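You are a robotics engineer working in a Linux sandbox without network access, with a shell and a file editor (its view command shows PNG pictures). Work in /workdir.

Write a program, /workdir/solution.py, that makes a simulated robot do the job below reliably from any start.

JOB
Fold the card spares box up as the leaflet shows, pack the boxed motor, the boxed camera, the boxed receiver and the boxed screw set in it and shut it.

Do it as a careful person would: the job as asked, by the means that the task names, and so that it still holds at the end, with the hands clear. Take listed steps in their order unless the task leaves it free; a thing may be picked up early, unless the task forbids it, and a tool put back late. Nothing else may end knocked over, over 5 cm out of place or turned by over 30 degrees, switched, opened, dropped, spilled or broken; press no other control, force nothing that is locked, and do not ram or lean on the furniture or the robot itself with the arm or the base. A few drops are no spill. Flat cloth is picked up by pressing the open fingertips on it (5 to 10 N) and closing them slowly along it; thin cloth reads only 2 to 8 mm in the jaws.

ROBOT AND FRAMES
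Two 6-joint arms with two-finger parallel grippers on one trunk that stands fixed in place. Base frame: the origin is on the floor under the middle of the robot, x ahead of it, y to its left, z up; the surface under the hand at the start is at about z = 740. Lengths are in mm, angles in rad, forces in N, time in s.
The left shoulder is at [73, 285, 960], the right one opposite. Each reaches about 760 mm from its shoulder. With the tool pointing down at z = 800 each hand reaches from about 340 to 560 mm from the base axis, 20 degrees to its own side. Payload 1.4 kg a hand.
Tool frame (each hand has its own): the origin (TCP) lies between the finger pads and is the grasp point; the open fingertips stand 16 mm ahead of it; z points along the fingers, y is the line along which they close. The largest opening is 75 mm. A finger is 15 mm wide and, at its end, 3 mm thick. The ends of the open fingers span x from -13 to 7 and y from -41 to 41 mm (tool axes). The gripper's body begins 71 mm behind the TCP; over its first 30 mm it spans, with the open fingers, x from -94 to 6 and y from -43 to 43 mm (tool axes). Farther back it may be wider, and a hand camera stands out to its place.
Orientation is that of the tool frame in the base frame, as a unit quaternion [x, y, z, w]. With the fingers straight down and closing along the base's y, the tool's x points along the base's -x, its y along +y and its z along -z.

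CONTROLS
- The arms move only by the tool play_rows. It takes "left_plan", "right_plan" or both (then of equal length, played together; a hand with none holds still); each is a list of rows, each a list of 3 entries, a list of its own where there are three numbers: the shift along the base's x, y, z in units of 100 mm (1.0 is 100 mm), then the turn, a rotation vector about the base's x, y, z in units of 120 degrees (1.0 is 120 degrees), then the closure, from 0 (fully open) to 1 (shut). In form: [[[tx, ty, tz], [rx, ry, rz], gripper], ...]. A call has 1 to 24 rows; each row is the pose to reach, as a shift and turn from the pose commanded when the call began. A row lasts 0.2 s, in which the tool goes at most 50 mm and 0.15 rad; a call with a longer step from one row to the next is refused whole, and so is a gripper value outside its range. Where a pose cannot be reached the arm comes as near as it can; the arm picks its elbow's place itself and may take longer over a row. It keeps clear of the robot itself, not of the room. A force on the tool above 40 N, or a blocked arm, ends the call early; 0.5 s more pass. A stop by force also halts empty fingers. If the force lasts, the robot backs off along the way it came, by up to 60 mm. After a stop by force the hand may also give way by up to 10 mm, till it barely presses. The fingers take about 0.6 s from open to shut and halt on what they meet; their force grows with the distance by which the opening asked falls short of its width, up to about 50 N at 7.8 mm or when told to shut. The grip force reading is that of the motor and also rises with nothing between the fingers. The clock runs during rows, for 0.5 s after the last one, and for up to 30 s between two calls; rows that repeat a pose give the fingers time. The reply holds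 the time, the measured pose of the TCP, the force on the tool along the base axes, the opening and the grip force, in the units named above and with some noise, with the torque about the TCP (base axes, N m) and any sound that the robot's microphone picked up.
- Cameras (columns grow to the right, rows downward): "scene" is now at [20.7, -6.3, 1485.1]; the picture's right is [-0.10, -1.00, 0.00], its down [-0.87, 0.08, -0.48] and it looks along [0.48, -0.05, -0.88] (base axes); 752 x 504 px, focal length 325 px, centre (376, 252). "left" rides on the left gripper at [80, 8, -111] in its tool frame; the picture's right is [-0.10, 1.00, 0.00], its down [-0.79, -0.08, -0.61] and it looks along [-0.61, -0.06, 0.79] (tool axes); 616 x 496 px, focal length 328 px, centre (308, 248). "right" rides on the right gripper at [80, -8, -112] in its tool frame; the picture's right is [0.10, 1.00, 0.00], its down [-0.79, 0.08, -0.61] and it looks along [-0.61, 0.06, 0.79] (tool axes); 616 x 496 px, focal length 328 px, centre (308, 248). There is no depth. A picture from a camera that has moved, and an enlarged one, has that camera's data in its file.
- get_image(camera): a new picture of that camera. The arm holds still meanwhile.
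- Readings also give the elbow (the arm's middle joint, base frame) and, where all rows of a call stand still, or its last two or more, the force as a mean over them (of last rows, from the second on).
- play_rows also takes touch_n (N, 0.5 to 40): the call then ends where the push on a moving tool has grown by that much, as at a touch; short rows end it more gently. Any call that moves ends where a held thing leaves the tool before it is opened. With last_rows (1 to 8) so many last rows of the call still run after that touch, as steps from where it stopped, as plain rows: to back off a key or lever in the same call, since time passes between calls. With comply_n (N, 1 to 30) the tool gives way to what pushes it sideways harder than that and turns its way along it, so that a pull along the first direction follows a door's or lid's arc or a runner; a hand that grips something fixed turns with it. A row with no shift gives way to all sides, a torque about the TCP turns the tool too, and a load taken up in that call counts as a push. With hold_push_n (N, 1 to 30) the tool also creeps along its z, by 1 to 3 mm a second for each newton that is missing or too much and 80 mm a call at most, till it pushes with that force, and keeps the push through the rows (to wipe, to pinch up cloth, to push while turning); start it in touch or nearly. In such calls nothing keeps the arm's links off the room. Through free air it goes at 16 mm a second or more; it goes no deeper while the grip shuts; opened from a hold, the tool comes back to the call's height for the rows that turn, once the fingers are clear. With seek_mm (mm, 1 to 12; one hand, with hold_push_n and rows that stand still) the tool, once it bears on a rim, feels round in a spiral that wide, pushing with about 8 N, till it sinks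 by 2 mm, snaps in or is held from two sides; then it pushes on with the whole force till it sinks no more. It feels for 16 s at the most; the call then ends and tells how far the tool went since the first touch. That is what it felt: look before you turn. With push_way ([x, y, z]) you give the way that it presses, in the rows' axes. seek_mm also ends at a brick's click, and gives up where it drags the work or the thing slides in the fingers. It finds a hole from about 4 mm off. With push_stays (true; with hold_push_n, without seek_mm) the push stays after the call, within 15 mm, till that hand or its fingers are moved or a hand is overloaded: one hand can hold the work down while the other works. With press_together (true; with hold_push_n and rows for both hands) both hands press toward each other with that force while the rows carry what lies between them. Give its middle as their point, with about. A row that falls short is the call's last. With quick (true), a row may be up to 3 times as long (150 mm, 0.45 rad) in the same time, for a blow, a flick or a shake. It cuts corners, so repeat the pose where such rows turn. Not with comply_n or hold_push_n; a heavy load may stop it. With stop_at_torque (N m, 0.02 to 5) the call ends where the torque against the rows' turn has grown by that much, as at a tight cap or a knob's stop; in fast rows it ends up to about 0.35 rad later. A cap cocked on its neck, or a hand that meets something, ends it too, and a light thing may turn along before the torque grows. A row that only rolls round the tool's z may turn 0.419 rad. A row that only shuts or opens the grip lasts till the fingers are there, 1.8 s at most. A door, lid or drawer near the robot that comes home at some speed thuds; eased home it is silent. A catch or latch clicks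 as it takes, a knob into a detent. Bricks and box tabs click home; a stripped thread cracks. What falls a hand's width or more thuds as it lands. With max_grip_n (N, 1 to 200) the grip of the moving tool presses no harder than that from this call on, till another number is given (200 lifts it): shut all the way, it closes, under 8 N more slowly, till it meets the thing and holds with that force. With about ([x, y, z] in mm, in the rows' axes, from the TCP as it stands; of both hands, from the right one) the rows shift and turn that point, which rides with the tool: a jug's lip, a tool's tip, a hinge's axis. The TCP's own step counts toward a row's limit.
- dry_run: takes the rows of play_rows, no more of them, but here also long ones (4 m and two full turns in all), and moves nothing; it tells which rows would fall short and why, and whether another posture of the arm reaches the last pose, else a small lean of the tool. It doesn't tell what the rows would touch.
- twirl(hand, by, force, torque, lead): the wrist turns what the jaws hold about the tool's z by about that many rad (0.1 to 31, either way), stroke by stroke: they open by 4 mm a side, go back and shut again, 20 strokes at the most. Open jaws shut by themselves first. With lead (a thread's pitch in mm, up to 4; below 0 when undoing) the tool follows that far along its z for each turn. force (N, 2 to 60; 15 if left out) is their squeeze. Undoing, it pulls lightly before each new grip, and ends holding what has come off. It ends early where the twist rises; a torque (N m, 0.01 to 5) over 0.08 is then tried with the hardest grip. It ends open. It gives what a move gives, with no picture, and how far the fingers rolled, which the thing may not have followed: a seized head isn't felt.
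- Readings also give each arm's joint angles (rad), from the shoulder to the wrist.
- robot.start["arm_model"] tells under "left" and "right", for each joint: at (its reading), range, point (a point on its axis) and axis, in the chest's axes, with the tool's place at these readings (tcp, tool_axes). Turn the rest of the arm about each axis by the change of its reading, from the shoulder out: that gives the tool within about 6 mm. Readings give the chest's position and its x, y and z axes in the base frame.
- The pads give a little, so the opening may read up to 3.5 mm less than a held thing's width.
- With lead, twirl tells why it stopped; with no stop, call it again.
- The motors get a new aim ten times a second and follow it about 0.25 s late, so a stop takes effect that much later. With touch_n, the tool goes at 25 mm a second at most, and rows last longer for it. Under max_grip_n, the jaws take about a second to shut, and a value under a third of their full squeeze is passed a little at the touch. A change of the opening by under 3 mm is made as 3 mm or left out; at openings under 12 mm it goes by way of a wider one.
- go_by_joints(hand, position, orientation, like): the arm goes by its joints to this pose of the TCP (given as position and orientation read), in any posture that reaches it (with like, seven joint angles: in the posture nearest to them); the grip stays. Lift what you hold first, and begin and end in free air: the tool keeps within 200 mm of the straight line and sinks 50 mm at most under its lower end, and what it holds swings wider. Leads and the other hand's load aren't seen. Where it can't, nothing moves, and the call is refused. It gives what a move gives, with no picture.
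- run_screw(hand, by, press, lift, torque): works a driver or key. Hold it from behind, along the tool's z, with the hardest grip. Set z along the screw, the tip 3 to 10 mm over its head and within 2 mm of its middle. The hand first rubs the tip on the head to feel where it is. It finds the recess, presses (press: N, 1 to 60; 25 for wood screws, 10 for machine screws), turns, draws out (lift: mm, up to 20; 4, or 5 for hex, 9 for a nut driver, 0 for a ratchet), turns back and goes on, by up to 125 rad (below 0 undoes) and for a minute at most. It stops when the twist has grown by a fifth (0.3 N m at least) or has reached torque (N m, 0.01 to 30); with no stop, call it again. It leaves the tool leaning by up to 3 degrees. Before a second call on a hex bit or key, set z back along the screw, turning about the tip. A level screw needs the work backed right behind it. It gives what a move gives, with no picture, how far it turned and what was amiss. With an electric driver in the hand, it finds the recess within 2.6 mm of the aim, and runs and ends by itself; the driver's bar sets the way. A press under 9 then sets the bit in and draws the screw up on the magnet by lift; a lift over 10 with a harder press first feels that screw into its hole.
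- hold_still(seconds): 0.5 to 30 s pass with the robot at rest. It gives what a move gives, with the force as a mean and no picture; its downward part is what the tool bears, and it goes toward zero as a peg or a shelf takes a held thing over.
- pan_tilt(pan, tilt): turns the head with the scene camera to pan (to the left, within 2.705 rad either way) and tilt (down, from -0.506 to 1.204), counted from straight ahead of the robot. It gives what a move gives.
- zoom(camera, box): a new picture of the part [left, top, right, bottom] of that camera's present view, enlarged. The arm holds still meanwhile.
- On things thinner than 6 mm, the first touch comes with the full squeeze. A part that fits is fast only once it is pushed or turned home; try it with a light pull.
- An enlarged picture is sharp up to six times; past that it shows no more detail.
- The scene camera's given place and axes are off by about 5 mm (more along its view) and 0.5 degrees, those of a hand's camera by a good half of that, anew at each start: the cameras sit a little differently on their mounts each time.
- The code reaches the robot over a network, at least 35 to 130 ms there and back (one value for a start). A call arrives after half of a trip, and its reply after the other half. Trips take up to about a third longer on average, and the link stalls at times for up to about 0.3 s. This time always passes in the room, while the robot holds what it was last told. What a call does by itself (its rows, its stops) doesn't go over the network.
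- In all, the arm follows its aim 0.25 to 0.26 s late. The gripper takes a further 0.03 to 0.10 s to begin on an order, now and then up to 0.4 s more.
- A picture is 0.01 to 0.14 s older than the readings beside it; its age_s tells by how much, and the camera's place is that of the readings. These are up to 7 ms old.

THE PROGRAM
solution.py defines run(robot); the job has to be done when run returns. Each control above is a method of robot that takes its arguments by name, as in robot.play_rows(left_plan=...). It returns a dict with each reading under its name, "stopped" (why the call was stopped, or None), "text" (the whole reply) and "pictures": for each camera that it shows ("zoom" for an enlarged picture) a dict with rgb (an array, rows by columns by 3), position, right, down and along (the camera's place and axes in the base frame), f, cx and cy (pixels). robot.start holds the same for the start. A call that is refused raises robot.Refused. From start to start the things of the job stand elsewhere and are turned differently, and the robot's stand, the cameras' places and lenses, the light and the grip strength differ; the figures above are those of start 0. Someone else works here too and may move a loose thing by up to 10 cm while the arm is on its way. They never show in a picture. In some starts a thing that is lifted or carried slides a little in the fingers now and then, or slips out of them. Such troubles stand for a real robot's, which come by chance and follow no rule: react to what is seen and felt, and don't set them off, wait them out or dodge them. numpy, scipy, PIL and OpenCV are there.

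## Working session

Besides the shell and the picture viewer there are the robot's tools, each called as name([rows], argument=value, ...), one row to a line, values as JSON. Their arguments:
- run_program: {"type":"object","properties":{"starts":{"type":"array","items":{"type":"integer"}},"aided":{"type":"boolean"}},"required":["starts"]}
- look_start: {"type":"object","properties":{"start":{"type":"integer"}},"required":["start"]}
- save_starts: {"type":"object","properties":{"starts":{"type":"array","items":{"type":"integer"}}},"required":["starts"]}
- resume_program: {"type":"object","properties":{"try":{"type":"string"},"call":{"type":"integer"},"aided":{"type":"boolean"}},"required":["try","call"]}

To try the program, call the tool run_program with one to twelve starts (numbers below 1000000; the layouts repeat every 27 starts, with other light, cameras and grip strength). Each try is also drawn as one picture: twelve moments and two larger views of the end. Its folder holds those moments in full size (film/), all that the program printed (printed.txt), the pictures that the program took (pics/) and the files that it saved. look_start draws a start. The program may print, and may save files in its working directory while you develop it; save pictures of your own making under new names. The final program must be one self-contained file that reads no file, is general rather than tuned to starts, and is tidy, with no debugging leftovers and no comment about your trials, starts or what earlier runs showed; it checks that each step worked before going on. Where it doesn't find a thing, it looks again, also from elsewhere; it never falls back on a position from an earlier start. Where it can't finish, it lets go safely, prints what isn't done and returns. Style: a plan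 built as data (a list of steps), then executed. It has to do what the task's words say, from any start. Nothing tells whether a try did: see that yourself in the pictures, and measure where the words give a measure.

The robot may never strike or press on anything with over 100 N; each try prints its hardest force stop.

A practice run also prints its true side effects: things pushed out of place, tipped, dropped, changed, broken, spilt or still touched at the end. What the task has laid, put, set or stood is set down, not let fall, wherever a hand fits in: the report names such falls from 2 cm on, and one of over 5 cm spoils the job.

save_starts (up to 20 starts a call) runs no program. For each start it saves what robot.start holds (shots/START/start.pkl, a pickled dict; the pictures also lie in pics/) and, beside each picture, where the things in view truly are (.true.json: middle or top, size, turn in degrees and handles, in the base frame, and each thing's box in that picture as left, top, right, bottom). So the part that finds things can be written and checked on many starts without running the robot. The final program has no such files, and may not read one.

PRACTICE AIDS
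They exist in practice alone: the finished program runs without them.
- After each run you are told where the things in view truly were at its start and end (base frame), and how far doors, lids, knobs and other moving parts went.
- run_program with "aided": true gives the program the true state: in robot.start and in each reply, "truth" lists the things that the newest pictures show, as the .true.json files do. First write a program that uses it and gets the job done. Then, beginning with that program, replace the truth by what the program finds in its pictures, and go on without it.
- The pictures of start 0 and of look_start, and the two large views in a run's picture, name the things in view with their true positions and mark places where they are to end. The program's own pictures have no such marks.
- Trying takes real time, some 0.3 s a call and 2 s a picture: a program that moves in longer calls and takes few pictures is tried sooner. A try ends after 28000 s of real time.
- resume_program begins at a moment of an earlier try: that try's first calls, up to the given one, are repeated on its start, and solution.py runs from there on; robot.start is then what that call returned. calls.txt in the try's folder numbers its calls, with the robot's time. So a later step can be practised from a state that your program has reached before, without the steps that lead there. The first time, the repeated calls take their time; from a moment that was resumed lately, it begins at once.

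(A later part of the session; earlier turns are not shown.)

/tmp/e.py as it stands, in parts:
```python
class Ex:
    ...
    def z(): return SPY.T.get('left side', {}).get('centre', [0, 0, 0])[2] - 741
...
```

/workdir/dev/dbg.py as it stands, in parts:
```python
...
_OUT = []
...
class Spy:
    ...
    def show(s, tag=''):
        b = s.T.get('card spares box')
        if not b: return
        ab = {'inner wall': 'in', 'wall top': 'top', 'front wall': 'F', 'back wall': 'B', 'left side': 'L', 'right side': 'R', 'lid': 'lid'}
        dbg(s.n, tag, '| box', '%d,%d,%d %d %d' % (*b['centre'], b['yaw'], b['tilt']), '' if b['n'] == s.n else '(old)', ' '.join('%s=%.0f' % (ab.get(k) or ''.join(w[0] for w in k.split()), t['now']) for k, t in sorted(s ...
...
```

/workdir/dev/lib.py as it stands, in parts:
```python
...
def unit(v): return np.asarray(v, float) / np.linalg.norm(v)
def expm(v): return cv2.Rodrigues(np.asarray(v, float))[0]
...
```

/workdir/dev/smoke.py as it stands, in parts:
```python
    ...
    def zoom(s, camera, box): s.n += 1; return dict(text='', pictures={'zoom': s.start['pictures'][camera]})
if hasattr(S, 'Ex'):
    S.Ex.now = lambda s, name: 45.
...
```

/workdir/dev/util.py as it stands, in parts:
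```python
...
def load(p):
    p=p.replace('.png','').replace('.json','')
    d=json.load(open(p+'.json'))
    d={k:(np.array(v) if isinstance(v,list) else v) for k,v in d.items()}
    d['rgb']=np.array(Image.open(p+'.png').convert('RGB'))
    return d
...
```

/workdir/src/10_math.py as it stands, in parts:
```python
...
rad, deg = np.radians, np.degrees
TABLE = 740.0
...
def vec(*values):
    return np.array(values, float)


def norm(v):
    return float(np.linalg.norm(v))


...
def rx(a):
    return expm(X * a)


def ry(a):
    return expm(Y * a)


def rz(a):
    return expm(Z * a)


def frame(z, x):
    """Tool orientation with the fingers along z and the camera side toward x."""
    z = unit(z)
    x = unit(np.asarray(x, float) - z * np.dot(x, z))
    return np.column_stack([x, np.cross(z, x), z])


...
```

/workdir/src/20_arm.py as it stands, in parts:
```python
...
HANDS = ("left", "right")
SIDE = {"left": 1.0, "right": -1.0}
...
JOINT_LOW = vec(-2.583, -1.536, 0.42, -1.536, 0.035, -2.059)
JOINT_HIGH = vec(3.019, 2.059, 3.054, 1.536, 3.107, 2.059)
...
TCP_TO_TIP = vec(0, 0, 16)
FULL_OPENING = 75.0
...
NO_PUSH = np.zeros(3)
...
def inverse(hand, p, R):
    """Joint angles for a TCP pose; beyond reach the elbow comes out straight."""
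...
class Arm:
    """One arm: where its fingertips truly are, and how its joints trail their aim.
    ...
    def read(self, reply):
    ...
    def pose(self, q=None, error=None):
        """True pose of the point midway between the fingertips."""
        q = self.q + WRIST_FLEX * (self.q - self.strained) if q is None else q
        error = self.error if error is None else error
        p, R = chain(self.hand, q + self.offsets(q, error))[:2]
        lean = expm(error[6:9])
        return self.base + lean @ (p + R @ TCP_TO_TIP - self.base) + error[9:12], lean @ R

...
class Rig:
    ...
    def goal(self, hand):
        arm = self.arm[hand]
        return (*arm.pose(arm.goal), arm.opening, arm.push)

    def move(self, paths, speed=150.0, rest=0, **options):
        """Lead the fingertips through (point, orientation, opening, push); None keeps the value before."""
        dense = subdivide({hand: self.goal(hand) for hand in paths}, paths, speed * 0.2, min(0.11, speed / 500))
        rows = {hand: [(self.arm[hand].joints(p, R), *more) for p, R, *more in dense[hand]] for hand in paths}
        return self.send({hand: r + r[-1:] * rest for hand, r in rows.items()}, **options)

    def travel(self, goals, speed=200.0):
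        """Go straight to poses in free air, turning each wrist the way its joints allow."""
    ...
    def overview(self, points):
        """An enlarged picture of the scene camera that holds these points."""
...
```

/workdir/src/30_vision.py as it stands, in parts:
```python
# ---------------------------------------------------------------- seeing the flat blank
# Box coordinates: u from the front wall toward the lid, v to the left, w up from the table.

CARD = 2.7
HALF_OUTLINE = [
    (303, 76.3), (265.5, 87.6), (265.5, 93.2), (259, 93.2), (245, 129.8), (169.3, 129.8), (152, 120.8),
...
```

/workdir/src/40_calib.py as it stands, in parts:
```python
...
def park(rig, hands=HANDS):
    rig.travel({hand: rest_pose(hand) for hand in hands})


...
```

View /workdir/pics/leaf.png

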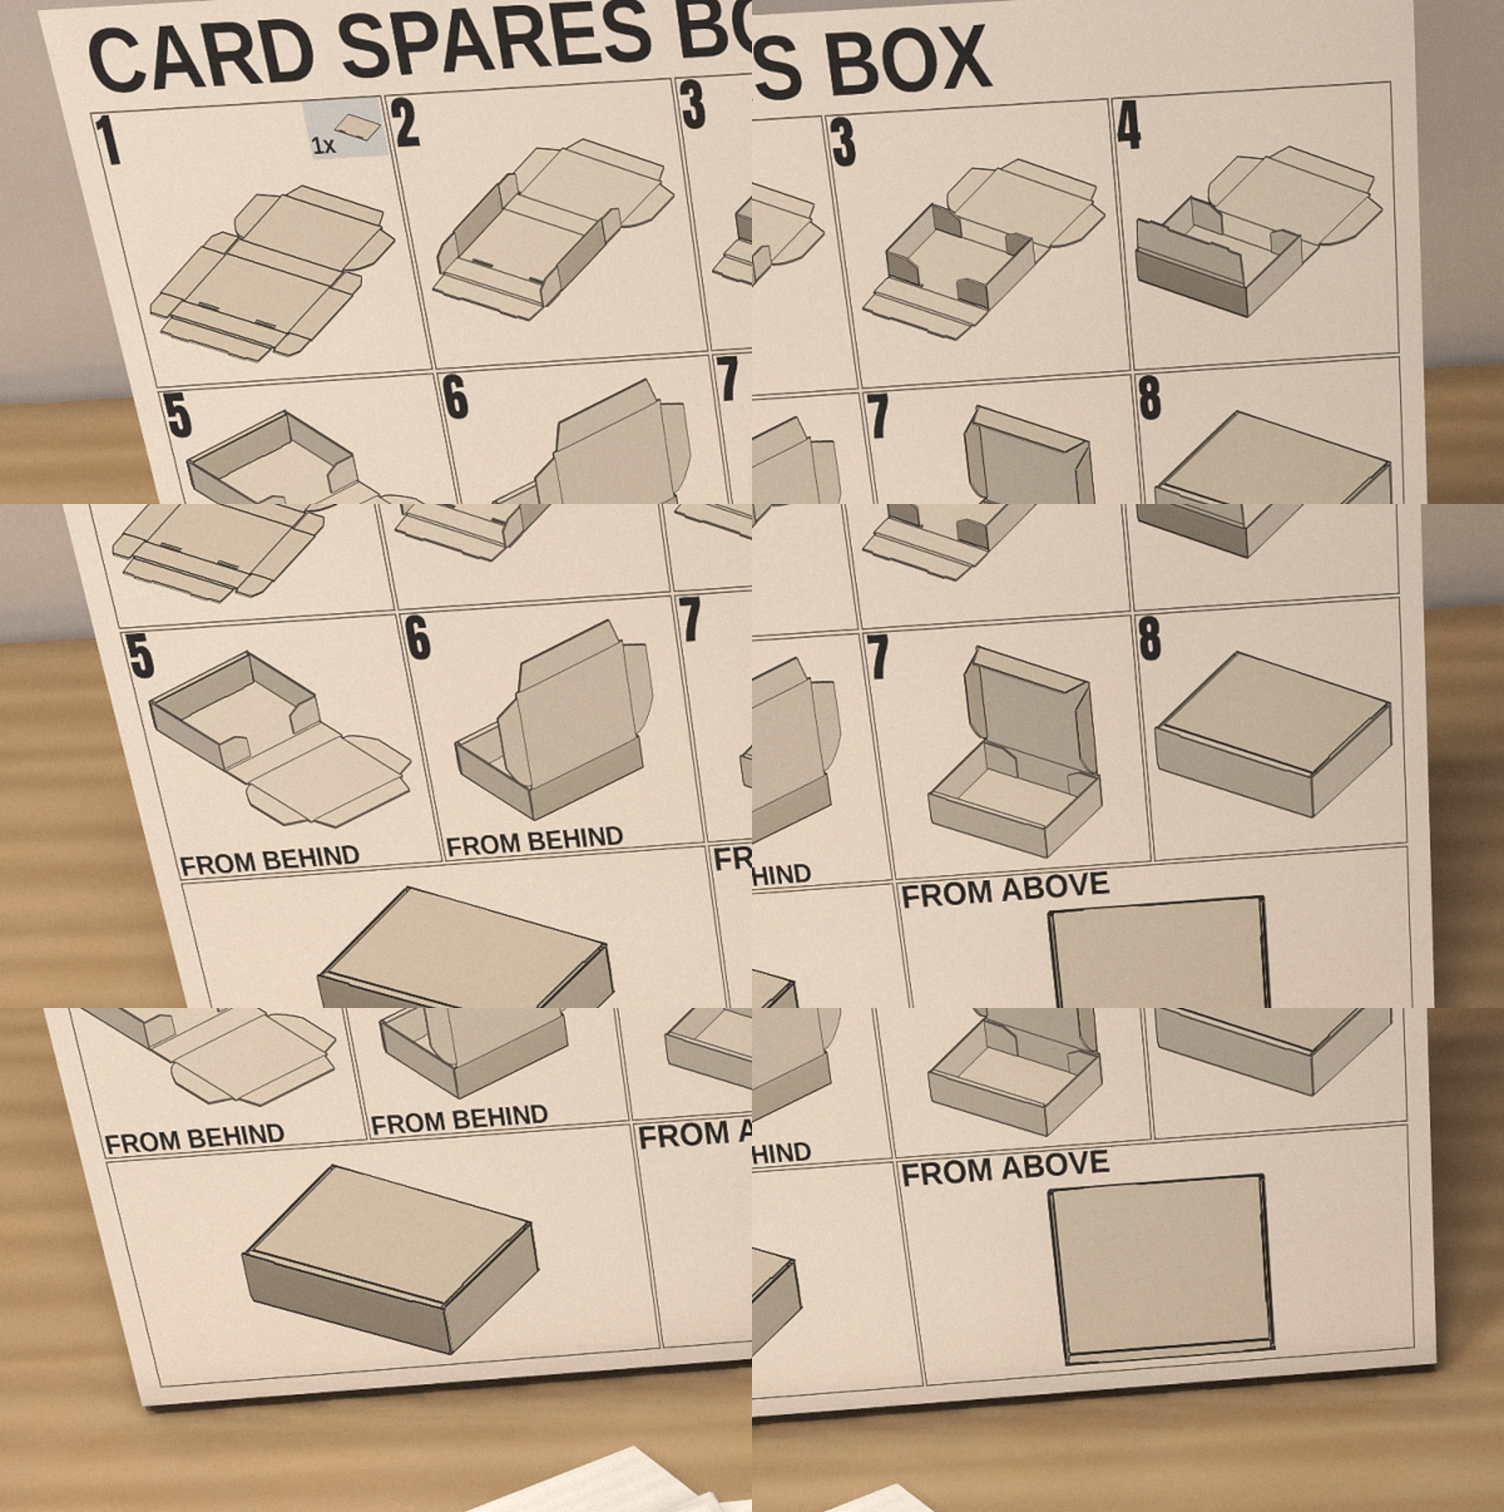

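View /workdir/pics/all_scene.png

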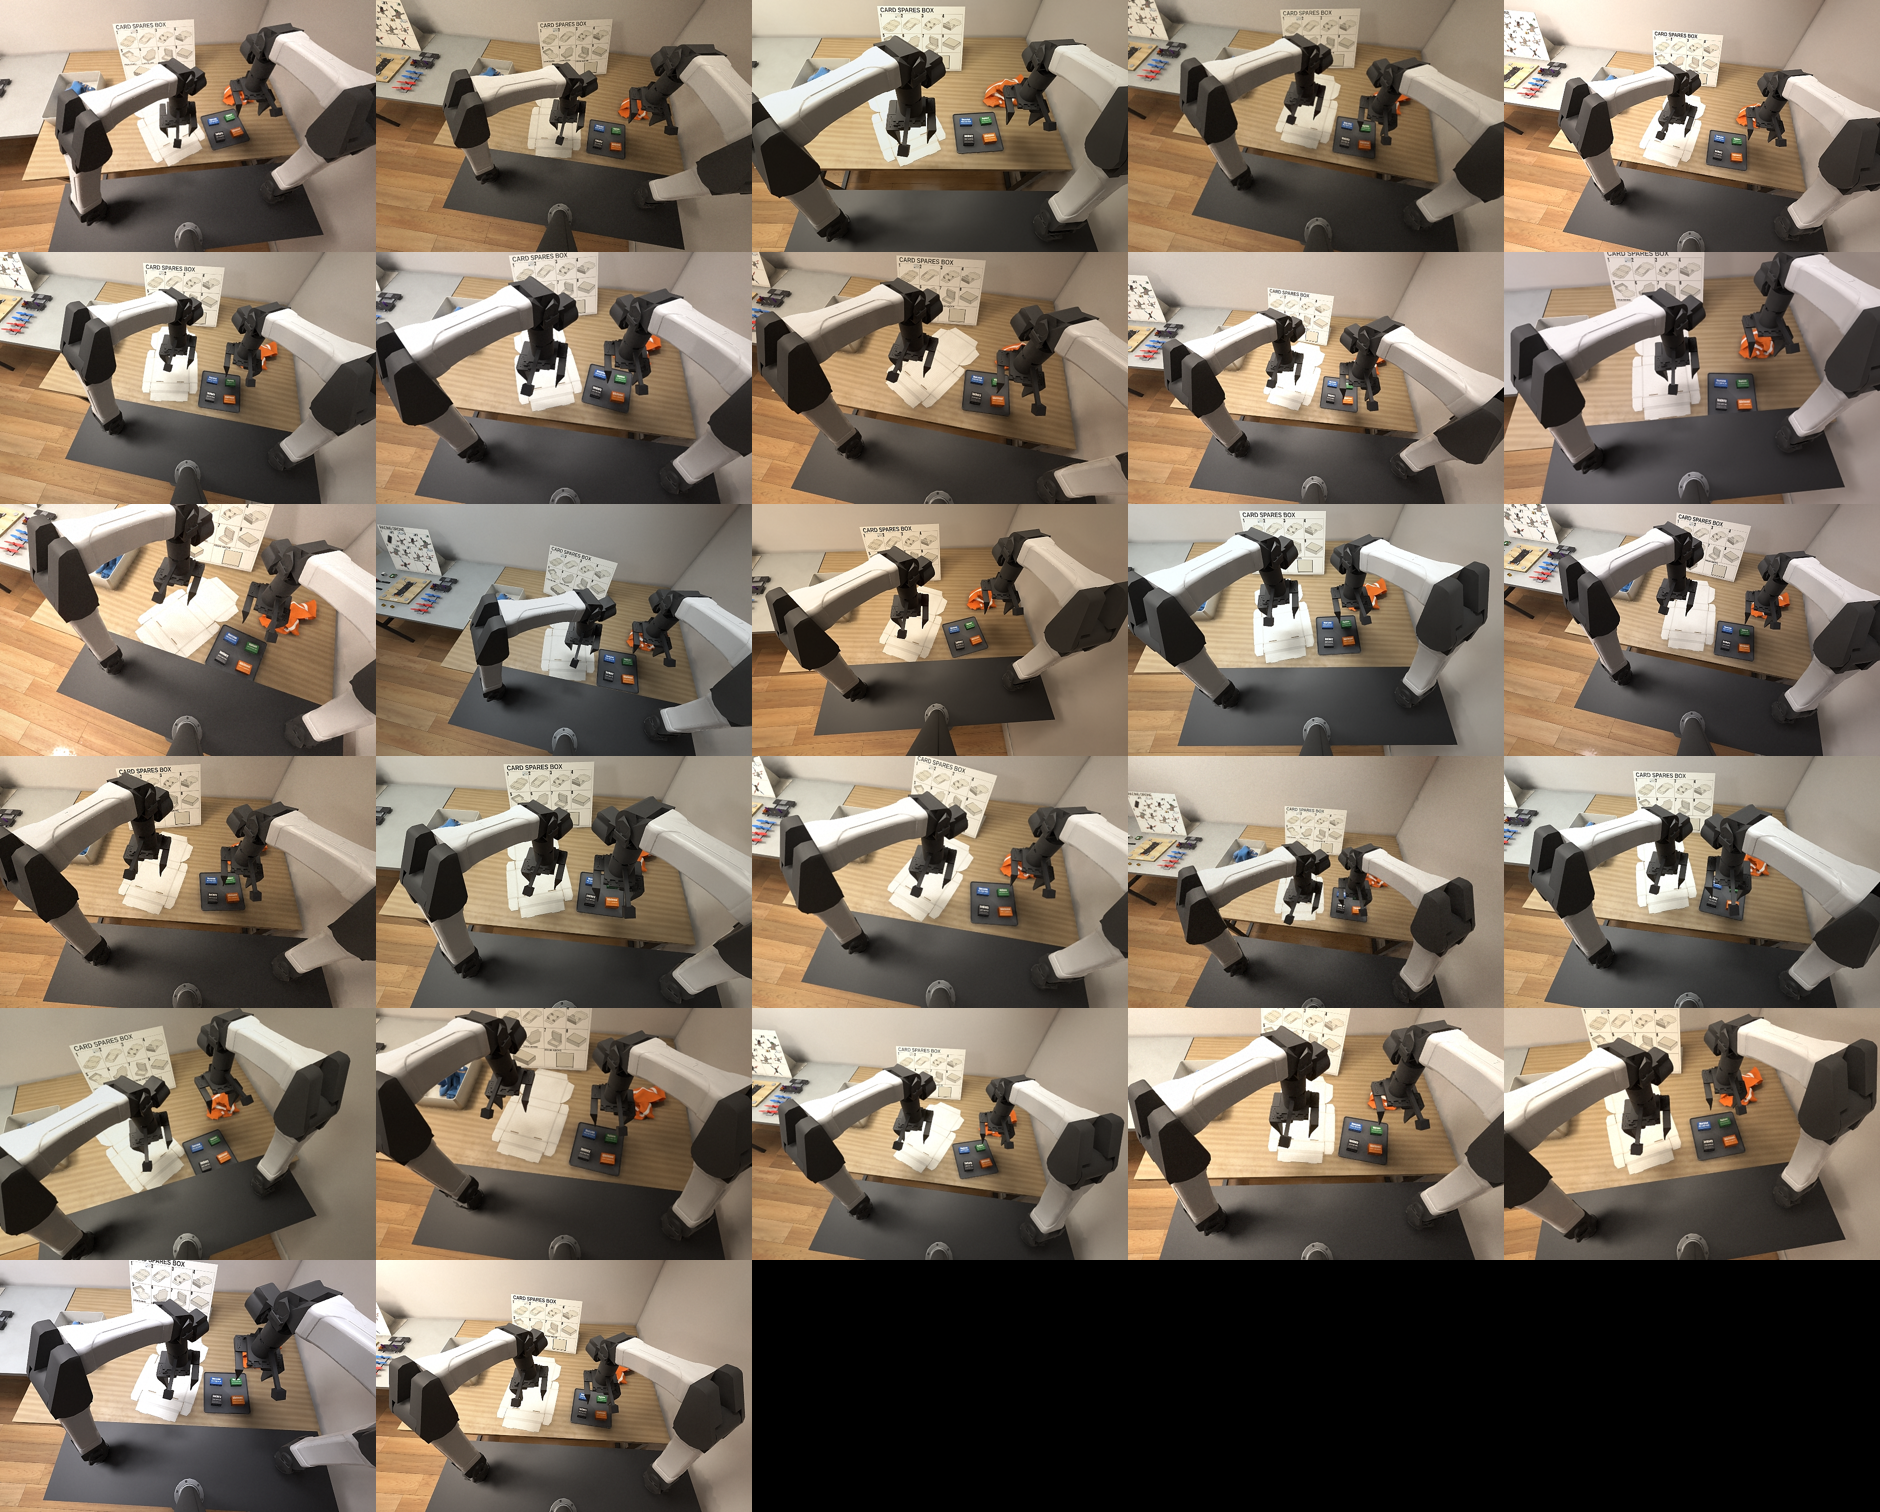

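```bash
cd /workdir
cat > src/25_box.py <<'EOF'


# ---------------------------------------------------------------- the box
# Box coordinates: u from the front wall toward the lid, v to the left, w up from the table.

CARD = 3.0
HINGE_LEVEL = 1.5


def both_halves(half):
    return half + [(u, -v) for u, v in half[::-1]]


# Panel: (panel that it hangs on, middle of its crease, way out from the crease, outline when flat).
PANELS = {
    "base": (None, (0, 0), (1, 0), both_halves([(76.5, 96.5), (-76.5, 96.5)])),
    "front wall": ("base", (-76.5, 0), (-1, 0), both_halves([(-76.5, 98.3), (-121.7, 98.3)])),
    "wall top": ("front wall", (-121.7, 0), (-1, 0), both_halves([(-121.7, 94.4), (-128.6, 94.4)])),
    "inner wall": ("wall top", (-128.6, 0), (-1, 0), both_halves(
        [(-128.6, 94.1), (-172.4, 91.4), (-172.4, 71), (-175.4, 69.5), (-175.4, 37.5), (-172.4, 36)])),
    "back wall": ("base", (76.5, 0), (1, 0), both_halves([(122.7, 97.2), (76.5, 97.2)])),
    "lid": ("back wall", (122.7, 0), (1, 0), both_halves([(265.3, 93.2), (122.7, 93.2)])),
    "tuck": ("lid", (265.3, 0), (1, 0), both_halves([(303, 76.3), (265.3, 87.6)])),
}
for _hand, _s in SIDE.items():
    for _name, _parent, (_u, _v), (_du, _dv), _outline in [
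        ("side", "base", (0, 96.5), (0, 1), [(73.3, 96.5), (73.3, 142.1), (-73.3, 142.1), (-73.3, 96.5)]),
        ("front ear", _hand + " side", (-73.3, 120), (-1, 0),
         [(-73.3, 100.2), (-73.3, 140.3), (-112.5, 140.3), (-132.7, 130.3), (-132.7, 100.2)]),
        ("back ear", _hand + " side", (73.3, 120), (1, 0),
         [(126.2, 100.2), (126.2, 130.3), (106.5, 140.3), (73.3, 140.3), (73.3, 100.2)]),
        ("wing", "lid", (207, 91.5), (0, 1), [(260, 91.5), (245, 129.8), (169.3, 129.8), (152, 120.8), (139, 111),
                                             (130, 100), (127.5, 91.5)]),
    ]:
        PANELS[_hand + " " + _name] = (_parent, (_u, _s * _v), (_du, _s * _dv),
                                      [(u, _s * v) for u, v in _outline][::int(_s)])


class Box:
    """Where the box lies, and by how many degrees each crease is folded."""

    def __init__(self, middle, heading, folds=None):
        self.middle, self.heading = np.array(middle, float), heading
        self.folds = dict(folds or dict.fromkeys(PANELS, 0.0))
        self.R = rz(heading)

    def folded(self, panel, angle):
        return Box(self.middle, self.heading, {**self.folds, panel: angle})

    def moved(self, middle, heading):
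        return Box(middle, heading, self.folds)

    def placing(self, panel):
        """Turn and shift that take a panel's flat coordinates to where it is."""
        parent, crease, out, _ = PANELS[panel]
        if parent is None:
            return self.R, vec(*self.middle, TABLE)
        R, p = self.placing(parent)
        turn, pivot = expm(np.cross(vec(*out, 0), Z) * rad(self.folds[panel])), vec(*crease, HINGE_LEVEL)
        return R @ turn, p + R @ (pivot - turn @ pivot)

    def at(self, u, v, w, panel="base"):
        R, p = self.placing(panel)
        return p + R @ vec(u, v, w)

    def crease(self, panel):
        """A panel's own frame: its crease's middle, the way out, the crease's axis, and its inner face's normal."""
        R, p = self.placing(panel)
        out = vec(*PANELS[panel][2], 0)
        return p + R @ vec(*PANELS[panel][1], HINGE_LEVEL), R @ out, R @ np.cross(out, Z), R[:, 2]

    def pinch(self, panel, along, radius, skew, side):
        """Pose of fingers that hold a panel by its faces; skew leans the hand along the crease."""
        middle, out, axis, _ = self.crease(panel)
        return middle + along * axis + radius * out, frame(-np.cos(rad(skew)) * out - np.sin(rad(skew)) * axis, side * axis)
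EOF
python3 - <<'EOF'
import re
s=open('/workdir/src/30_vision.py').read()
s=s.replace("# Box coordinates: u from the front wall toward the lid, v to the left, w up from the table.\n\nCARD = 2.7\n","\n")
open('/workdir/src/30_vision.py','w').write(s)
EOF
cat > dev/off.py <<'EOF'
"""offline helpers"""
import glob, numpy as np
np.set_printoptions(suppress=True, precision=1, linewidth=200)
src=''.join(open(f).read() for f in sorted(glob.glob('/workdir/src/*.py')))
def dbg(*a): pass
exec(src)
def sl(h,tip,R):
    q=inverse(h,tip-R@TCP_TO_TIP,R); m=np.minimum(q-JOINT_LOW,JOINT_HIGH-q); return deg(m.min()), int(m.argmin())
EOF
cat > /tmp/f1.py <<'EOF'
exec(open('/workdir/dev/off.py').read())
for y in (84,150,223):
  b=Box((345,y),rad(-10))
  for panel,h,rng in (('left side','left',(40,125)),('right side','left',(45,125)),('right side','left',(70,125)),('right side','right',(40,100)),('right side','right',(40,125))):
    res=[]
    for side in (1,-1):
      for skew in (-30,-15,0,15,30):
        s=min(sl(h,*b.folded(panel,t).pinch(panel,0,22,skew,side)) for t in np.linspace(*rng,8))
        res.append('%3.0f/%d'%s)
    print(y,panel,h,rng,' '.join(res))
print(b.crease('left side'),b.crease('right side'))
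EOF
python3 /tmp/f1.py
python3 - <<'EOF'
import json,glob,pickle
for k in range(27):
    T={}
    for f in glob.glob('/workdir/shots/%d/pics/*.true.json'%k):
        for t in json.load(open(f))['things']: T[t['name']]=t
    b=T['card spares box']; t=T['order tray']; o=[(n[:8],v.get('centre',[0,0])[:2]) for n,v in T.items() if not n.startswith(('card','boxed','order'))]
    print(k,b['centre'][:2],b['yaw']+90,t['centre'][:2],t['yaw']+90,o)
EOF
```

```text
84 left side left (40, 125) -50/5 -59/5 -58/5 -62/5 -58/5  29/2  36/4  30/3  10/3 -14/3
84 right side left (45, 125) -34/3 -29/3 -23/3 -17/3  11/3 -59/5 -44/5 -30/5 -18/5 -13/5
84 right side left (70, 125) -23/3 -15/3  12/3  33/3  34/2 -59/5 -44/5 -30/5 -18/5 -13/5
84 right side right (40, 100)  -8/3  13/3  28/3  26/2  16/3 -46/5 -21/5  -5/5   4/5   6/3
84 right side right (40, 125) -29/3 -25/3 -21/3  -8/3   8/3 -46/5 -27/3  -8/3   4/5   6/3
150 left side left (40, 125) -62/5 -62/5 -61/5 -61/5 -61/5  27/2  37/4  30/3   9/3 -12/3
150 right side left (45, 125) -33/3 -28/3 -13/3  11/3  26/2 -57/5 -56/5 -42/5 -29/5 -20/5
150 right side left (70, 125) -23/3   6/3  26/3  42/2  26/2 -61/5 -56/5 -42/5 -29/5 -20/5
150 right side right (40, 100) -15/3 -10/2  15/3  28/3  26/3 -28/5  -8/5   3/5  10/5  15/5
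150 right side right (40, 125) -29/3 -25/3 -22/3 -18/3 -15/3 -32/3 -27/3 -23/3 -19/3  -7/3
223 left side left (40, 125) -50/5 -60/5 -60/5 -59/5 -61/5  23/2  36/3  16/3  -2/3 -22/3
223 right side left (45, 125) -32/3  -7/3  11/3  29/3  21/2 -56/5 -61/5 -60/5 -47/5 -33/5
223 right side left (70, 125)  -1/3  19/3  38/3  38/2  21/2 -61/5 -60/5 -60/5 -47/5 -33/5
223 right side right (40, 100) -14/3 -10/2 -10/2 -10/2  13/2 -16/3 -10/2 -10/2  15/5  19/5
223 right side right (40, 125) -29/3 -25/3 -22/3 -19/3 -17/3 -31/3 -27/3 -23/3 -20/3 -17/3
(array([361.8, 318. , 741.5]), array([0.2, 1. , 0. ]), array([ 1. , -0.2,  0. ]), array([0., 0., 1.])) (array([328.2, 128. , 741.5]), array([-0.2, -1. ,  0. ]), array([-1. ,  0.2,  0. ]), array([0., 0., 1.]))
0 [415.0, 50.0] 23.0 [392.0, -228.0] 10.0 []
1 [364.0, 94.0] 7.0 [337.0, -191.0] -2.0 []
2 [474.0, 155.0] 25.0 [443.0, -159.0] 4.0 [('landing ', [657.0, -313.0])]
3 [448.0, 151.0] -4.0 [372.0, -103.0] 1.0 []
4 [415.0, 190.0] -8.0 [371.0, -114.0] 0.0 []
5 [397.0, 174.0] 10.0 [326.0, -94.0] 1.0 []
6 [437.0, 150.0] 20.0 [400.0, -132.0] -8.0 [('landing ', [607.0, -263.0])]
7 [456.0, 159.0] -31.0 [399.0, -124.0] 2.0 []
8 [455.0, 180.0] -11.0 [393.0, -92.0] -2.0 []
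9 [368.0, 89.0] 2.0 [265.0, -185.0] -6.0 []
10 [328.0, 172.0] -30.0 [276.0, -98.0] -8.0 []
11 [358.0, 63.0] 9.0 [290.0, -207.0] 1.0 [('landing ', [507.0, -363.0])]
12 [375.0, 120.0] -22.0 [315.0, -164.0] 13.0 []
13 [395.0, 168.0] 11.0 [348.0, -101.0] 3.0 []
14 [431.0, 114.0] 5.0 [364.0, -141.0] 1.0 [('landing ', [607.0, -313.0])]
15 [432.0, 197.0] -13.0 [384.0, -130.0] 5.0 []
16 [453.0, 171.0] 17.0 [407.0, -116.0] -2.0 []
17 [386.0, 141.0] -22.0 [331.0, -174.0] 6.0 [('landing ', [557.0, -313.0])]
18 [478.0, 155.0] 7.0 [442.0, -136.0] -2.0 []
19 [456.0, 191.0] 18.0 [393.0, -104.0] -7.0 []
20 [363.0, 84.0] 26.0 [265.0, -198.0] 6.0 []
21 [414.0, 203.0] -9.0 [324.0, -89.0] -7.0 []
22 [454.0, 147.0] -24.0 [378.0, -129.0] 17.0 [('landing ', [607.0, -263.0])]
23 [451.0, 51.0] -4.0 [376.0, -211.0] -13.0 []
24 [415.0, 155.0] 12.0 [348.0, -158.0] 3.0 [('landing ', [557.0, -313.0])]
25 [390.0, 115.0] -15.0 [348.0, -148.0] 1.0 []
26 [423.0, 204.0] -6.0 [386.0, -124.0] -6.0 []
```

```bash
cd /workdir && cat > dev/x.py <<'EOF'
class Work:
    """dev stand-in: state from truth"""
    def __init__(s, rig, st):
        s.rig = rig; s.box = Box(st['middle'], st['angle'], st.get('folds')); s.off = st.get('off'); s.hands = HANDS
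        if s.off is None: s.off = st['middle'] - vec(364, 94)
    def mark(s, tag): mark(s.rig, tag, middle=s.box.middle, angle=s.box.heading, folds=s.box.folds, off=s.off)
    def loc(s, h):
        p, R = s.rig.arm[h].pose(); b = s.box; z = b.R.T @ R[:, 2]
        return '%s %s l%.0f,%.0f o%.0f F%s' % (h[0].upper(), b.R.T @ (p - b.at(0, 0, 0)), deg(np.arctan2(-z[0], -z[2])), deg(np.arctan2(-z[1], -z[2])), s.rig.arm[h].width, np.round(b.R.T @ s.rig.arm[h].force).astype(int))
    def see(s, tag='', update=True, u=(-175, 300), h=100):
        c = s.rig.overview([s.box.at(a, v, w) for a in u for v in (-150, 150) for w in (0, h)])
        T = SPY.T
        if update and T.get('card spares box', {}).get('n') == SPY.n:
            b = T['card spares box']; folds = dict(s.box.folds)
            for k, t in T.items():
                if 'now' in t and t['n'] == SPY.n: folds[k.replace('lid wing', 'wing').replace('tuck flap', 'tuck').replace('lid tuck', 'tuck')] = t['now']
            s.box = Box(vec(*b['centre'][:2]) + s.off, rad(b['yaw'] + 90), folds)
        dbg(); SPY.show(tag); _OUT[-1] += ' | ' + ' '.join(s.loc(h) for h in s.hands if s.rig.arm[h].pose()[0][2] < 960)
        return c
EOF
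cat > src/50_fold.py <<'EOF'


# ---------------------------------------------------------------- basic moves

SAFE_HEIGHT = TABLE + 120
FINGER_EDGE = 6.0


def contact(point, R, offset, opening, push=NO_PUSH):
    """The pose that brings the spot at offset (tool axes, from between the fingertips) to point."""
    return point - R @ np.array(offset, float), R, opening, np.array(push, float)


def lifted(pose, height):
    return pose[0] + height * Z, pose[1], pose[2]


def drawn_back(pose, distance):
    return pose[0] - distance * pose[1][:, 2], pose[1], pose[2]


def pushing(pose, push):
    return pose[0], pose[1], pose[2], np.array(push, float)


def standing(arm, point, least=12.0):
    """Fingers down, camera toward the shoulder, leaning that way as far as the reach asks."""
    way = (point - arm.base) * vec(1, 1, 0)
    lean = rad(np.clip((norm(way) - 440) / 5, least, 45))
    return frame(np.sin(lean) * unit(way) - np.cos(lean) * Z, -way)


def approach(rig, goals, height=SAFE_HEIGHT):
    """Go up, across, and down to poses in free air."""
    rig.move({hand: [lifted(rig.goal(hand), max(0.0, height - rig.goal(hand)[0][2]))] for hand in goals}, 120)
    rig.travel({hand: lifted(pose, max(0.0, height - pose[0][2])) for hand, pose in goals.items()})
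    rig.travel(goals)


def press_down(rig, poses, force):
    approach(rig, {hand: lifted(pose, 20) for hand, pose in poses.items()})
    rig.move({hand: [pose, pushing(pose, -force * Z)] for hand, pose in poses.items()}, 30)


def let_up(rig, hands, height=30.0):
    poses = {hand: rig.goal(hand) for hand in hands}
    rig.move({hand: [pose[:3], lifted(pose, height)] for hand, pose in poses.items()}, 50)


def hold_pose(box, hand, u, v, lean=22.0):
    """Both open fingertips on the card, one behind the other, the hand leaning to its own side."""
    s = SIDE[hand]
    return contact(box.at(u, v, CARD), box.R @ rx(-s * rad(lean)) @ frame(-Z, s * Y), (FINGER_EDGE, 0, 0), FULL_OPENING)


# ---------------------------------------------------------------- folding

def slide_blank(work, middle, heading):
    rig, box = work.rig, work.box

    def poses(t):
        there = box.moved(box.middle + t * (middle - box.middle), box.heading + t * (heading - box.heading))
        points = {hand: there.at(40, 112 * SIDE[hand], CARD) for hand in HANDS}
        return {hand: contact(p, standing(rig.arm[hand], p), (FINGER_EDGE, 0, 0), 3.0) for hand, p in points.items()}

    press_down(rig, poses(0), 6)
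    drag = {hand: 2.0 * unit(poses(1)[hand][0] - poses(0)[hand][0]) - 6 * Z for hand in HANDS}
    rig.move({hand: [pushing(poses(t)[hand], drag[hand]) for t in np.linspace(0, 1, 6)] for hand in HANDS}, 50)
    let_up(rig, HANDS)
    park(rig)


def prise_sides(work):
    """Get the left fingers under the left side, then bend both sides far enough that they stay off the table."""
    rig, box = work.rig, work.box
    first, second = (FINGER_EDGE, -39, 0), (FINGER_EDGE, 39, 0)

    def fingers(point, offset, lean, yaw=0, roll=0, push=(0, 0, 0)):
        R = box.R @ rz(rad(yaw)) @ ry(rad(roll)) @ rx(-rad(lean)) @ frame(-Z, -Y)
        return contact(box.at(*point), R, offset, FULL_OPENING, box.R @ vec(*push))

    press_down(rig, {"right": hold_pose(box, "right", 20, -118, 25)}, 20)
    approach(rig, {"left": fingers((60, 150, 15), first, -10, -8)})
    push = (0, -6, 0)
    rig.move({"left": [
        fingers((60, 149, 0), first, -10, -8),
        fingers((60, 149, 0), first, -10, -8, 0, (0, 0, -2)),
        fingers((60, 142, 0), first, -10, -8, 0, (0, -2, -2)),
        fingers((60, 142, 0), first, -10, -8, 0, (0, -6, -2)),
        fingers((60, 142, 21), first, -10, -8, 0, push),
        fingers((60, 142, 21), first, -10, -8, -12, push),
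        fingers((60, 142, 21), first, -10, 0, -12, push),
        fingers((-18, 142, 5), second, -10, 5, -12, push),
        fingers((-18, 141, 22), (FINGER_EDGE, 39, -17), 0, 5, 0, (0, -4, 0)),
        fingers((-18, 141, 22), (FINGER_EDGE, 39, -17), 35, 0, 0, (0, -3, 0))]}, 20)
    work.see("under", False)

    def arc(angle, force):
        a = rad(angle)
        point = (21, -96.5 + 238.6 * np.cos(a), 238.6 * np.sin(a))
        return fingers(point, (FINGER_EDGE, 0, -min(30, 2 * angle + 8)), np.interp(angle, (30, 68), (35, 15)), 0, 0,
                       (0, -force * np.sin(a) - 0.5, force * np.cos(a)))

    rig.move({"left": [arc(a, min(1.4, a / 15)) for a in (6, 12, 20, 30, 40, 50, 60, 68)]}, 80, rest=2)
    work.see("arc", False, h=220)
    rig.move({"left": [arc(a, (a - 35) / 25) for a in (60, 50, 42)]}, 80)
    let_up(rig, ["right"], 50)
    work.see("let", False, h=220)
    rig.move({"left": [arc(a, 0.3) for a in (30, 20, 12, 6)]}, 80)
    work.see("down", False)
EOF
cat > dev/e4.py <<'EOF'
def experiment(rig, st):
    w = Work(rig, st)
    slide_blank(w, vec(345, 121) + w.off, rad(-10)); w.see('slid')
    w.mark('slid')
    prise_sides(w)
    w.mark('down')
EOF
sed -i "s/^if hasattr(S, 'Ex'):/if False:/" dev/smoke.py
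dev/go dev/e4.py 006 cal
```

```text
LIMIT call 57 left [ 21.  17.  96.  62.  75. 117.] [391.  89. 947.]
smoke ok 63 calls 280 rowsresume 006_start1 37
```

```bash
cd /workdir && python3 - <<'EOF'
s=open('src/50_fold.py').read()
old=s[s.index("        point = (21,"):s.index("    rig.move({\"left\": [arc(a, min")]
new='''        point = (60, -96.5 + 238.6 * np.cos(a), 238.6 * np.sin(a))
        return fingers(point, (FINGER_EDGE, -39, -min(30, 2 * angle + 8)), np.interp(angle, (30, 68), (35, 15)),
                       -0.25 * (angle - 6), 0, (0, -force * np.sin(a) - 0.5, force * np.cos(a)))

'''
open('src/50_fold.py','w').write(s.replace(old,new))
EOF
dev/go dev/e4.py 006 cal
```

```text
smoke ok 63 calls 280 rowsresume 006_start1 37
```

resume_program(try="006_start1", call=37, aided=true)

```text
start 1: the program ran to its end; ended at 124 s after 26 calls; force stops 0; side effects: none; picture: runs/024_start1/film.png
truly, at the start (base frame, mm): card spares box middle [364.0, 94.0, 741.0], turned -83.0 degrees; boxed motor middle [292.0, -143.0, 759.0], turned -96.0 degrees; card spares box inside top [366.0, 94.0, 743.0], turned -83.0 degrees; boxed camera middle [289.0, -233.0, 758.0], turned -88.0 degrees; boxed receiver middle [384.0, -148.0, 754.0], turned -96.0 degrees; boxed screw set middle [381.0, -238.0, 755.0], turned -88.0 degrees; card spares box right front ear middle [277.0, -36.0, 741.0], turned to -0.0 degrees (shut 90.0, open 0.0); card spares box front wall middle [266.0, 82.0, 741.0], turned to -0.0 degrees (shut 90.0, open 0.0); card spares box wall top middle [240.0, 79.0, 741.0], turned to -0.0 degrees (shut 90.0, open 0.0); card spares box inner wall middle [215.0, 76.0, 741.0], turned to 0.0 degrees (shut 90.0, open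 0.0); card spares box right side middle [378.0, -24.0, 741.0], turned to 0.0 degrees (shut 90.0, open 0.0); card spares box left front ear middle [249.0, 200.0, 741.0], turned to -0.0 degrees (shut 90.0, open 0.0); order tray middle [337.0, -191.0, 745.0], turned -92.0 degrees; card spares box left side middle [350.0, 212.0, 741.0], turned to 0.0 degrees (shut 90.0, open 0.0); card spares box right back ear middle [476.0, -12.0, 741.0], turned to 0.0 degrees (shut 90.0, open 0.0); card spares box back wall middle [463.0, 106.0, 741.0], turned to -0.0 degrees (shut 90.0, open 0.0)
truly, at the end (base frame, mm): card spares box middle [345.0, 68.0, 742.0], turned -96.0 degrees; boxed motor middle [292.0, -143.0, 759.0], turned -96.0 degrees; card spares box inside top [347.0, 68.0, 743.0], turned -96.0 degrees; boxed camera middle [289.0, -233.0, 758.0], turned -88.0 degrees; boxed receiver middle [384.0, -148.0, 754.0], turned -96.0 degrees; boxed screw set middle [381.0, -238.0, 755.0], turned -88.0 degrees; card spares box left side middle [357.0, 187.0, 742.0], turned to 0.9 degrees (shut 90.0, open 0.0); card spares box right side middle [334.0, -48.0, 751.0], turned to 24.9 degrees (shut 90.0, open 0.0); card spares box right back ear middle [432.0, -58.0, 751.0], turned to 0.7 degrees (shut 90.0, open 0.0); card spares box left back ear middle [455.0, 177.0, 742.0], turned to 0.4 degrees (shut 90.0, open 0.0); card spares box back wall middle [444.0, 59.0, 742.0], turned to 2.4 degrees (shut 90.0, open 0.0); card spares box left front ear middle [256.0, 197.0, 742.0], turned to 0.3 degrees (shut 90.0, open 0.0); card spares box right front ear middle [233.0, -38.0, 752.0], turned to 0.7 degrees (shut 90.0, open 0.0); card spares box front wall middle [247.0, 78.0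, 742.0], turned to -0.2 degrees (shut 90.0, open 0.0); card spares box wall top middle [221.0, 81.0, 742.0], turned to -0.1 degrees (shut 90.0, open 0.0); card spares box right lid wing middle [530.0, -60.0, 745.0], turned to 1.4 degrees (shut 90.0, open 0.0)
truly, parts that move: card spares box right front ear turns from 90 (shut) to 0 (open) degrees: -0 at the start, -0 to 0.7 on the way, 0.7 at the end; card spares box front wall turns from 90 (shut) to 0 (open) degrees: -0 at the start, -0.2 to 1.2 on the way, -0.2 at the end; card spares box wall top turns from 90 (shut) to 0 (open) degrees: -0 at the start, -0.1 to -0 on the way, -0.1 at the end; card spares box inner wall turns from 90 (shut) to 0 (open) degrees: 0 at the start, 0 to 0 on the way, -0 at the end; card spares box right side turns from 90 (shut) to 0 (open) degrees: 0 at the start, 0 to 50.5 on the way, 24.9 at the end; card spares box left front ear turns from 90 (shut) to 0 (open) degrees: -0 at the start, -0 to 0.3 on the way, 0.3 at the end; card spares box left side turns from 90 (shut) to 0 (open) degrees: 0 at the start, 0 to 10.7 on the way, 0.9 at the end; card spares box right back ear turns from 90 (shut) to 0 (open) degrees: 0 at the start, 0 to 0.8 on the way, 0.7 at the end
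```

```bash
cd /workdir && dev/o; python3 dev/m.py last 3 520 zoom
```

```text
== 024_start1
45 slid | box 350,112,742 -93 0   | 
MARK slid call 45
56 under | box 350,112,749 -93 5  B=1 L=2 rlw=1 R=5 | L [ 19.1 138.4   4.8] l1,34 o75 F[-3  2  2] R [  14.9 -118.4    1.6] l0,-24 o75 F[-2 -2 24]
58 arc | box 347,55,840 -93 65  B=18 F=1 L=11 rbe=1 rlw=9 R=50 | L [ 26.8   4.4 192.8] l3,14 o75 F[-2  3  0] R [  14.5 -119.7    5.7] l0,-23 o75 F[-2 -2 26]
61 let | box 349,86,814 -94 40  B=5 F=1 L=2 rbe=1 R=26 | L [ 20.9  79.3 130.2] l5,29 o75 F[0 0 0] R [  22.2 -110.5   58.6] l-1,-25 o75 F[ 0  1 -1]
63 down | box 345,68,742 -96 0  B=2 L=1 rbe=1 rfe=1 rlw=1 R=25 | L [ 17.7 132.6   5.8] l1,35 o75 F[0 0 2] R [  21.5 -110.9   59.3] l-0,-25 o75 F[ 1  0 -2]
MARK down call 63
/workdir/runs/024_start1 5 (1560, 696)
```

View /workdir/pics/m.png

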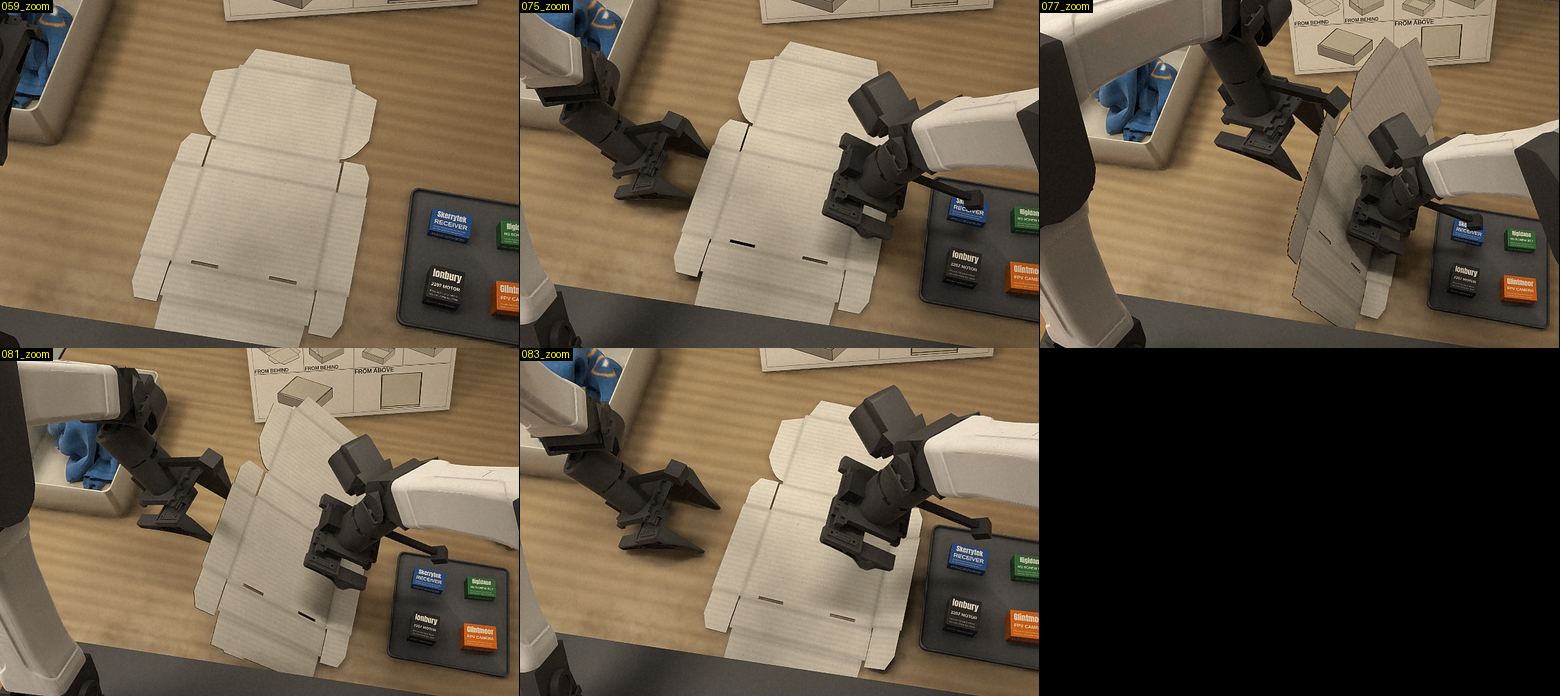

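```bash
cd /workdir
python3 - <<'EOF'
exec(open('/workdir/dev/off.py').read())
import pickle
L=pickle.load(open('/workdir/runs/024_start1/log.pkl','rb'))
st=L['states']['slid']
for l in L['log'][:7]:
    out=[]
    for h in HANDS:
        a=Arm.__new__(Arm); a.__dict__.update(st['arms'][h]); a.read(l); out.append(a.pose(a.q)[0]); out.append(a.force)
    print(l['n'],*out)
print(st['extra']['off'])
b=Box(vec(345,121)+st['extra']['off'],rad(-10)); print(b.at(40,112,3),b.at(40,-112,3))
b=Box(vec(350,112)+st['extra']['off'],rad(-3)); print(b.at(40,112,3),b.at(40,-112,3))
EOF
python3 - <<'EOF'
s=open('/workdir/src/50_fold.py').read()
s=s[:s.index('    rig.move({"left": [arc(a, (a - 35)')]
s+='''    rig.move({"left": [arc(a, max(0, a - 35) / 25) for a in (60, 50, 42, 30, 18)]}, 80)
    rig.move({"left": [drawn_back(rig.goal("left"), 60)]})
    work.see("stays", False, h=220)

    def raised(tilt, slope, radius, opening):
        a, b = rad(tilt), rad(slope)
        tip = box.at(20, -96.5 + 193 * np.cos(a) + radius * np.cos(b), HINGE_LEVEL + 193 * np.sin(a) + radius * np.sin(b))
        return tip, box.folded("left side", slope).pinch("left side", 0, 0, -15, -1)[1], opening

    rig.travel({"left": raised(26, 32, 75, 60.0)})
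    rig.move({"left": [raised(26, 32, 20, 60.0)]}, 60)
    rig.move({"left": [raised(26, 32, 20, 0.0)]}, rest=4)
    work.see("pinched", False, h=220)
    let_up(rig, ["right"], 60)
    park(rig, ["right"])
    rig.move({"left": [raised(tilt, slope, 20, 0.0) for tilt, slope in ((20, 38), (10, 45), (0, 55))]}, 60)
    work.see("laid", False)


def swing(work, hand, panel, grip, angles, down=3.0):
    """Turn a pinched panel about its crease through these angles."""
    steps = np.concatenate([np.linspace(a, b, 2 + int(abs(b - a) / 10)) for a, b in zip(angles, angles[1:])])
    work.rig.move({hand: [(*work.box.folded(panel, a).pinch(panel, *grip), 0.0, -down * Z) for a in steps]}, 60, rest=2)


def take_hold(work, hand, panel, grip, angle, opening=30.0):
    rig = work.rig
    pose = (*work.box.folded(panel, angle).pinch(panel, *grip), opening)
    approach(rig, {hand: drawn_back(pose, 45)})
    rig.move({hand: [pose]}, 50)
    rig.move({hand: [(*pose[:2], 0.0)]}, rest=4)


def let_go(work, hand, opening=30.0):
    rig = work.rig
    pose = (*rig.goal(hand)[:2], opening)
    rig.move({hand: [rig.goal(hand)[:3], pose]}, rest=2)
    rig.move({hand: [drawn_back(pose, 50)]}, 80)
'''
open('/workdir/src/50_fold.py','w').write(s)
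EOF
cat > dev/e4.py <<'EOF'
def experiment(rig, st):
    w = Work(rig, st)
    prise_sides(w)
    w.mark('laid')
    g = (20, 20, -15, -1)
    swing(w, 'left', 'left side', g, (55, 90)); w.see('90', False)
    swing(w, 'left', 'left side', g, (90, 122)); w.see('122', False)
    swing(w, 'left', 'left side', g, (122, 90)); let_go(w, 'left'); w.see('left')
    w.mark('left')
    g = (0, 22, 28, 1)
    take_hold(w, 'left', 'right side', g, 40); w.see('pinched', False)
    swing(w, 'left', 'right side', g, (40, 126)); w.see('126', False)
    swing(w, 'left', 'right side', g, (126, 90)); let_go(w, 'left'); park(rig); w.see('right')
    w.mark('sides')
EOF
dev/go dev/e4.py 024 slid
```

```text
38 [272.1 345.  989.9] [-1.9  0.1  0.3] [ 269.5 -346.   987.2] [-1.9  0.6 -0.9]
39 [397.3 226.9 859.7] [-4.6  1.8  0.7] [423.8  10.6 859.7] [-4.4 -4.   0. ]
40 [397.4 226.9 764.7] [0.4 0.7 1.6] [423.9  10.6 764. ] [ 1.2 -0.9  0.8]
41 [395.5 227.3 744.4] [-0.2  1.7 10.1] [422.4  10.  744.1] [ 1.9 -0.5  7.5]
42 [406.3 243.2 744.5] [-5.5 -0.8  7.4] [378.2  26.7 745.3] [5.4 0.3 3.9]
43 [412.6 238.6 773.2] [ 0.3  0.3 -1.9] [377.9  23.2 775.4] [-0.4 -0.6 -1.8]
44 [269.4 344.6 990.8] [-1.2 -1.9 -2.6] [ 269.7 -345.9  986.9] [-3.2  1.4 -1.6]
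[ 2. 18.]
[405.8 242.4 743. ] [366.9  21.8 743. ]
[397.8 239.8 743. ] [386.1  16.1 743. ]
LIMIT call 79 left [ 53.  56.  53.  87. 124.  49.] [354.  21. 870.]
LIMIT call 80 left [ 65.  83.  22.  87. 138.  61.] [348. -80. 777.]
LIMIT call 81 left [ 64.  90.  22.  87. 138.  60.] [344. -51. 725.]
LIMIT call 82 left [ 61.  93.  22.  87. 140.  56.] [361. -24. 714.]
LIMIT call 84 left [ 61.  93.  22.  87. 137.  57.] [354. -23. 704.]
smoke ok 90 calls 345 rowsresume 024_start1 45
```

```bash
cd /workdir && python3 - <<'EOF'
s=open('dev/e4.py').read()
s=s[:s.index("    g = (0, 22, 28, 1)")]+'''    park(rig, ['left'])
    g = (0, 22, 15, 1)
    take_hold(w, 'right', 'right side', g, 40); w.see('pinched', False)
    swing(w, 'right', 'right side', g, (40, 105)); w.see('105', False)
    swing(w, 'right', 'right side', g, (105, 75)); let_go(w, 'right'); park(rig, ['right']); w.see('right')
    take_hold(w, 'left', 'right side', g, w.box.folds['right side'] if w.box.folds['right side'] > 60 else 70)
    swing(w, 'left', 'right side', g, (70, 128)); w.see('128', False)
    swing(w, 'left', 'right side', g, (128, 90)); let_go(w, 'left'); park(rig); w.see('right')
    w.mark('sides')
'''
open('dev/e4.py','w').write(s)
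EOF
dev/go dev/e4.py 024 slid
```

```text
smoke ok 103 calls 427 rowsresume 024_start1 45
```

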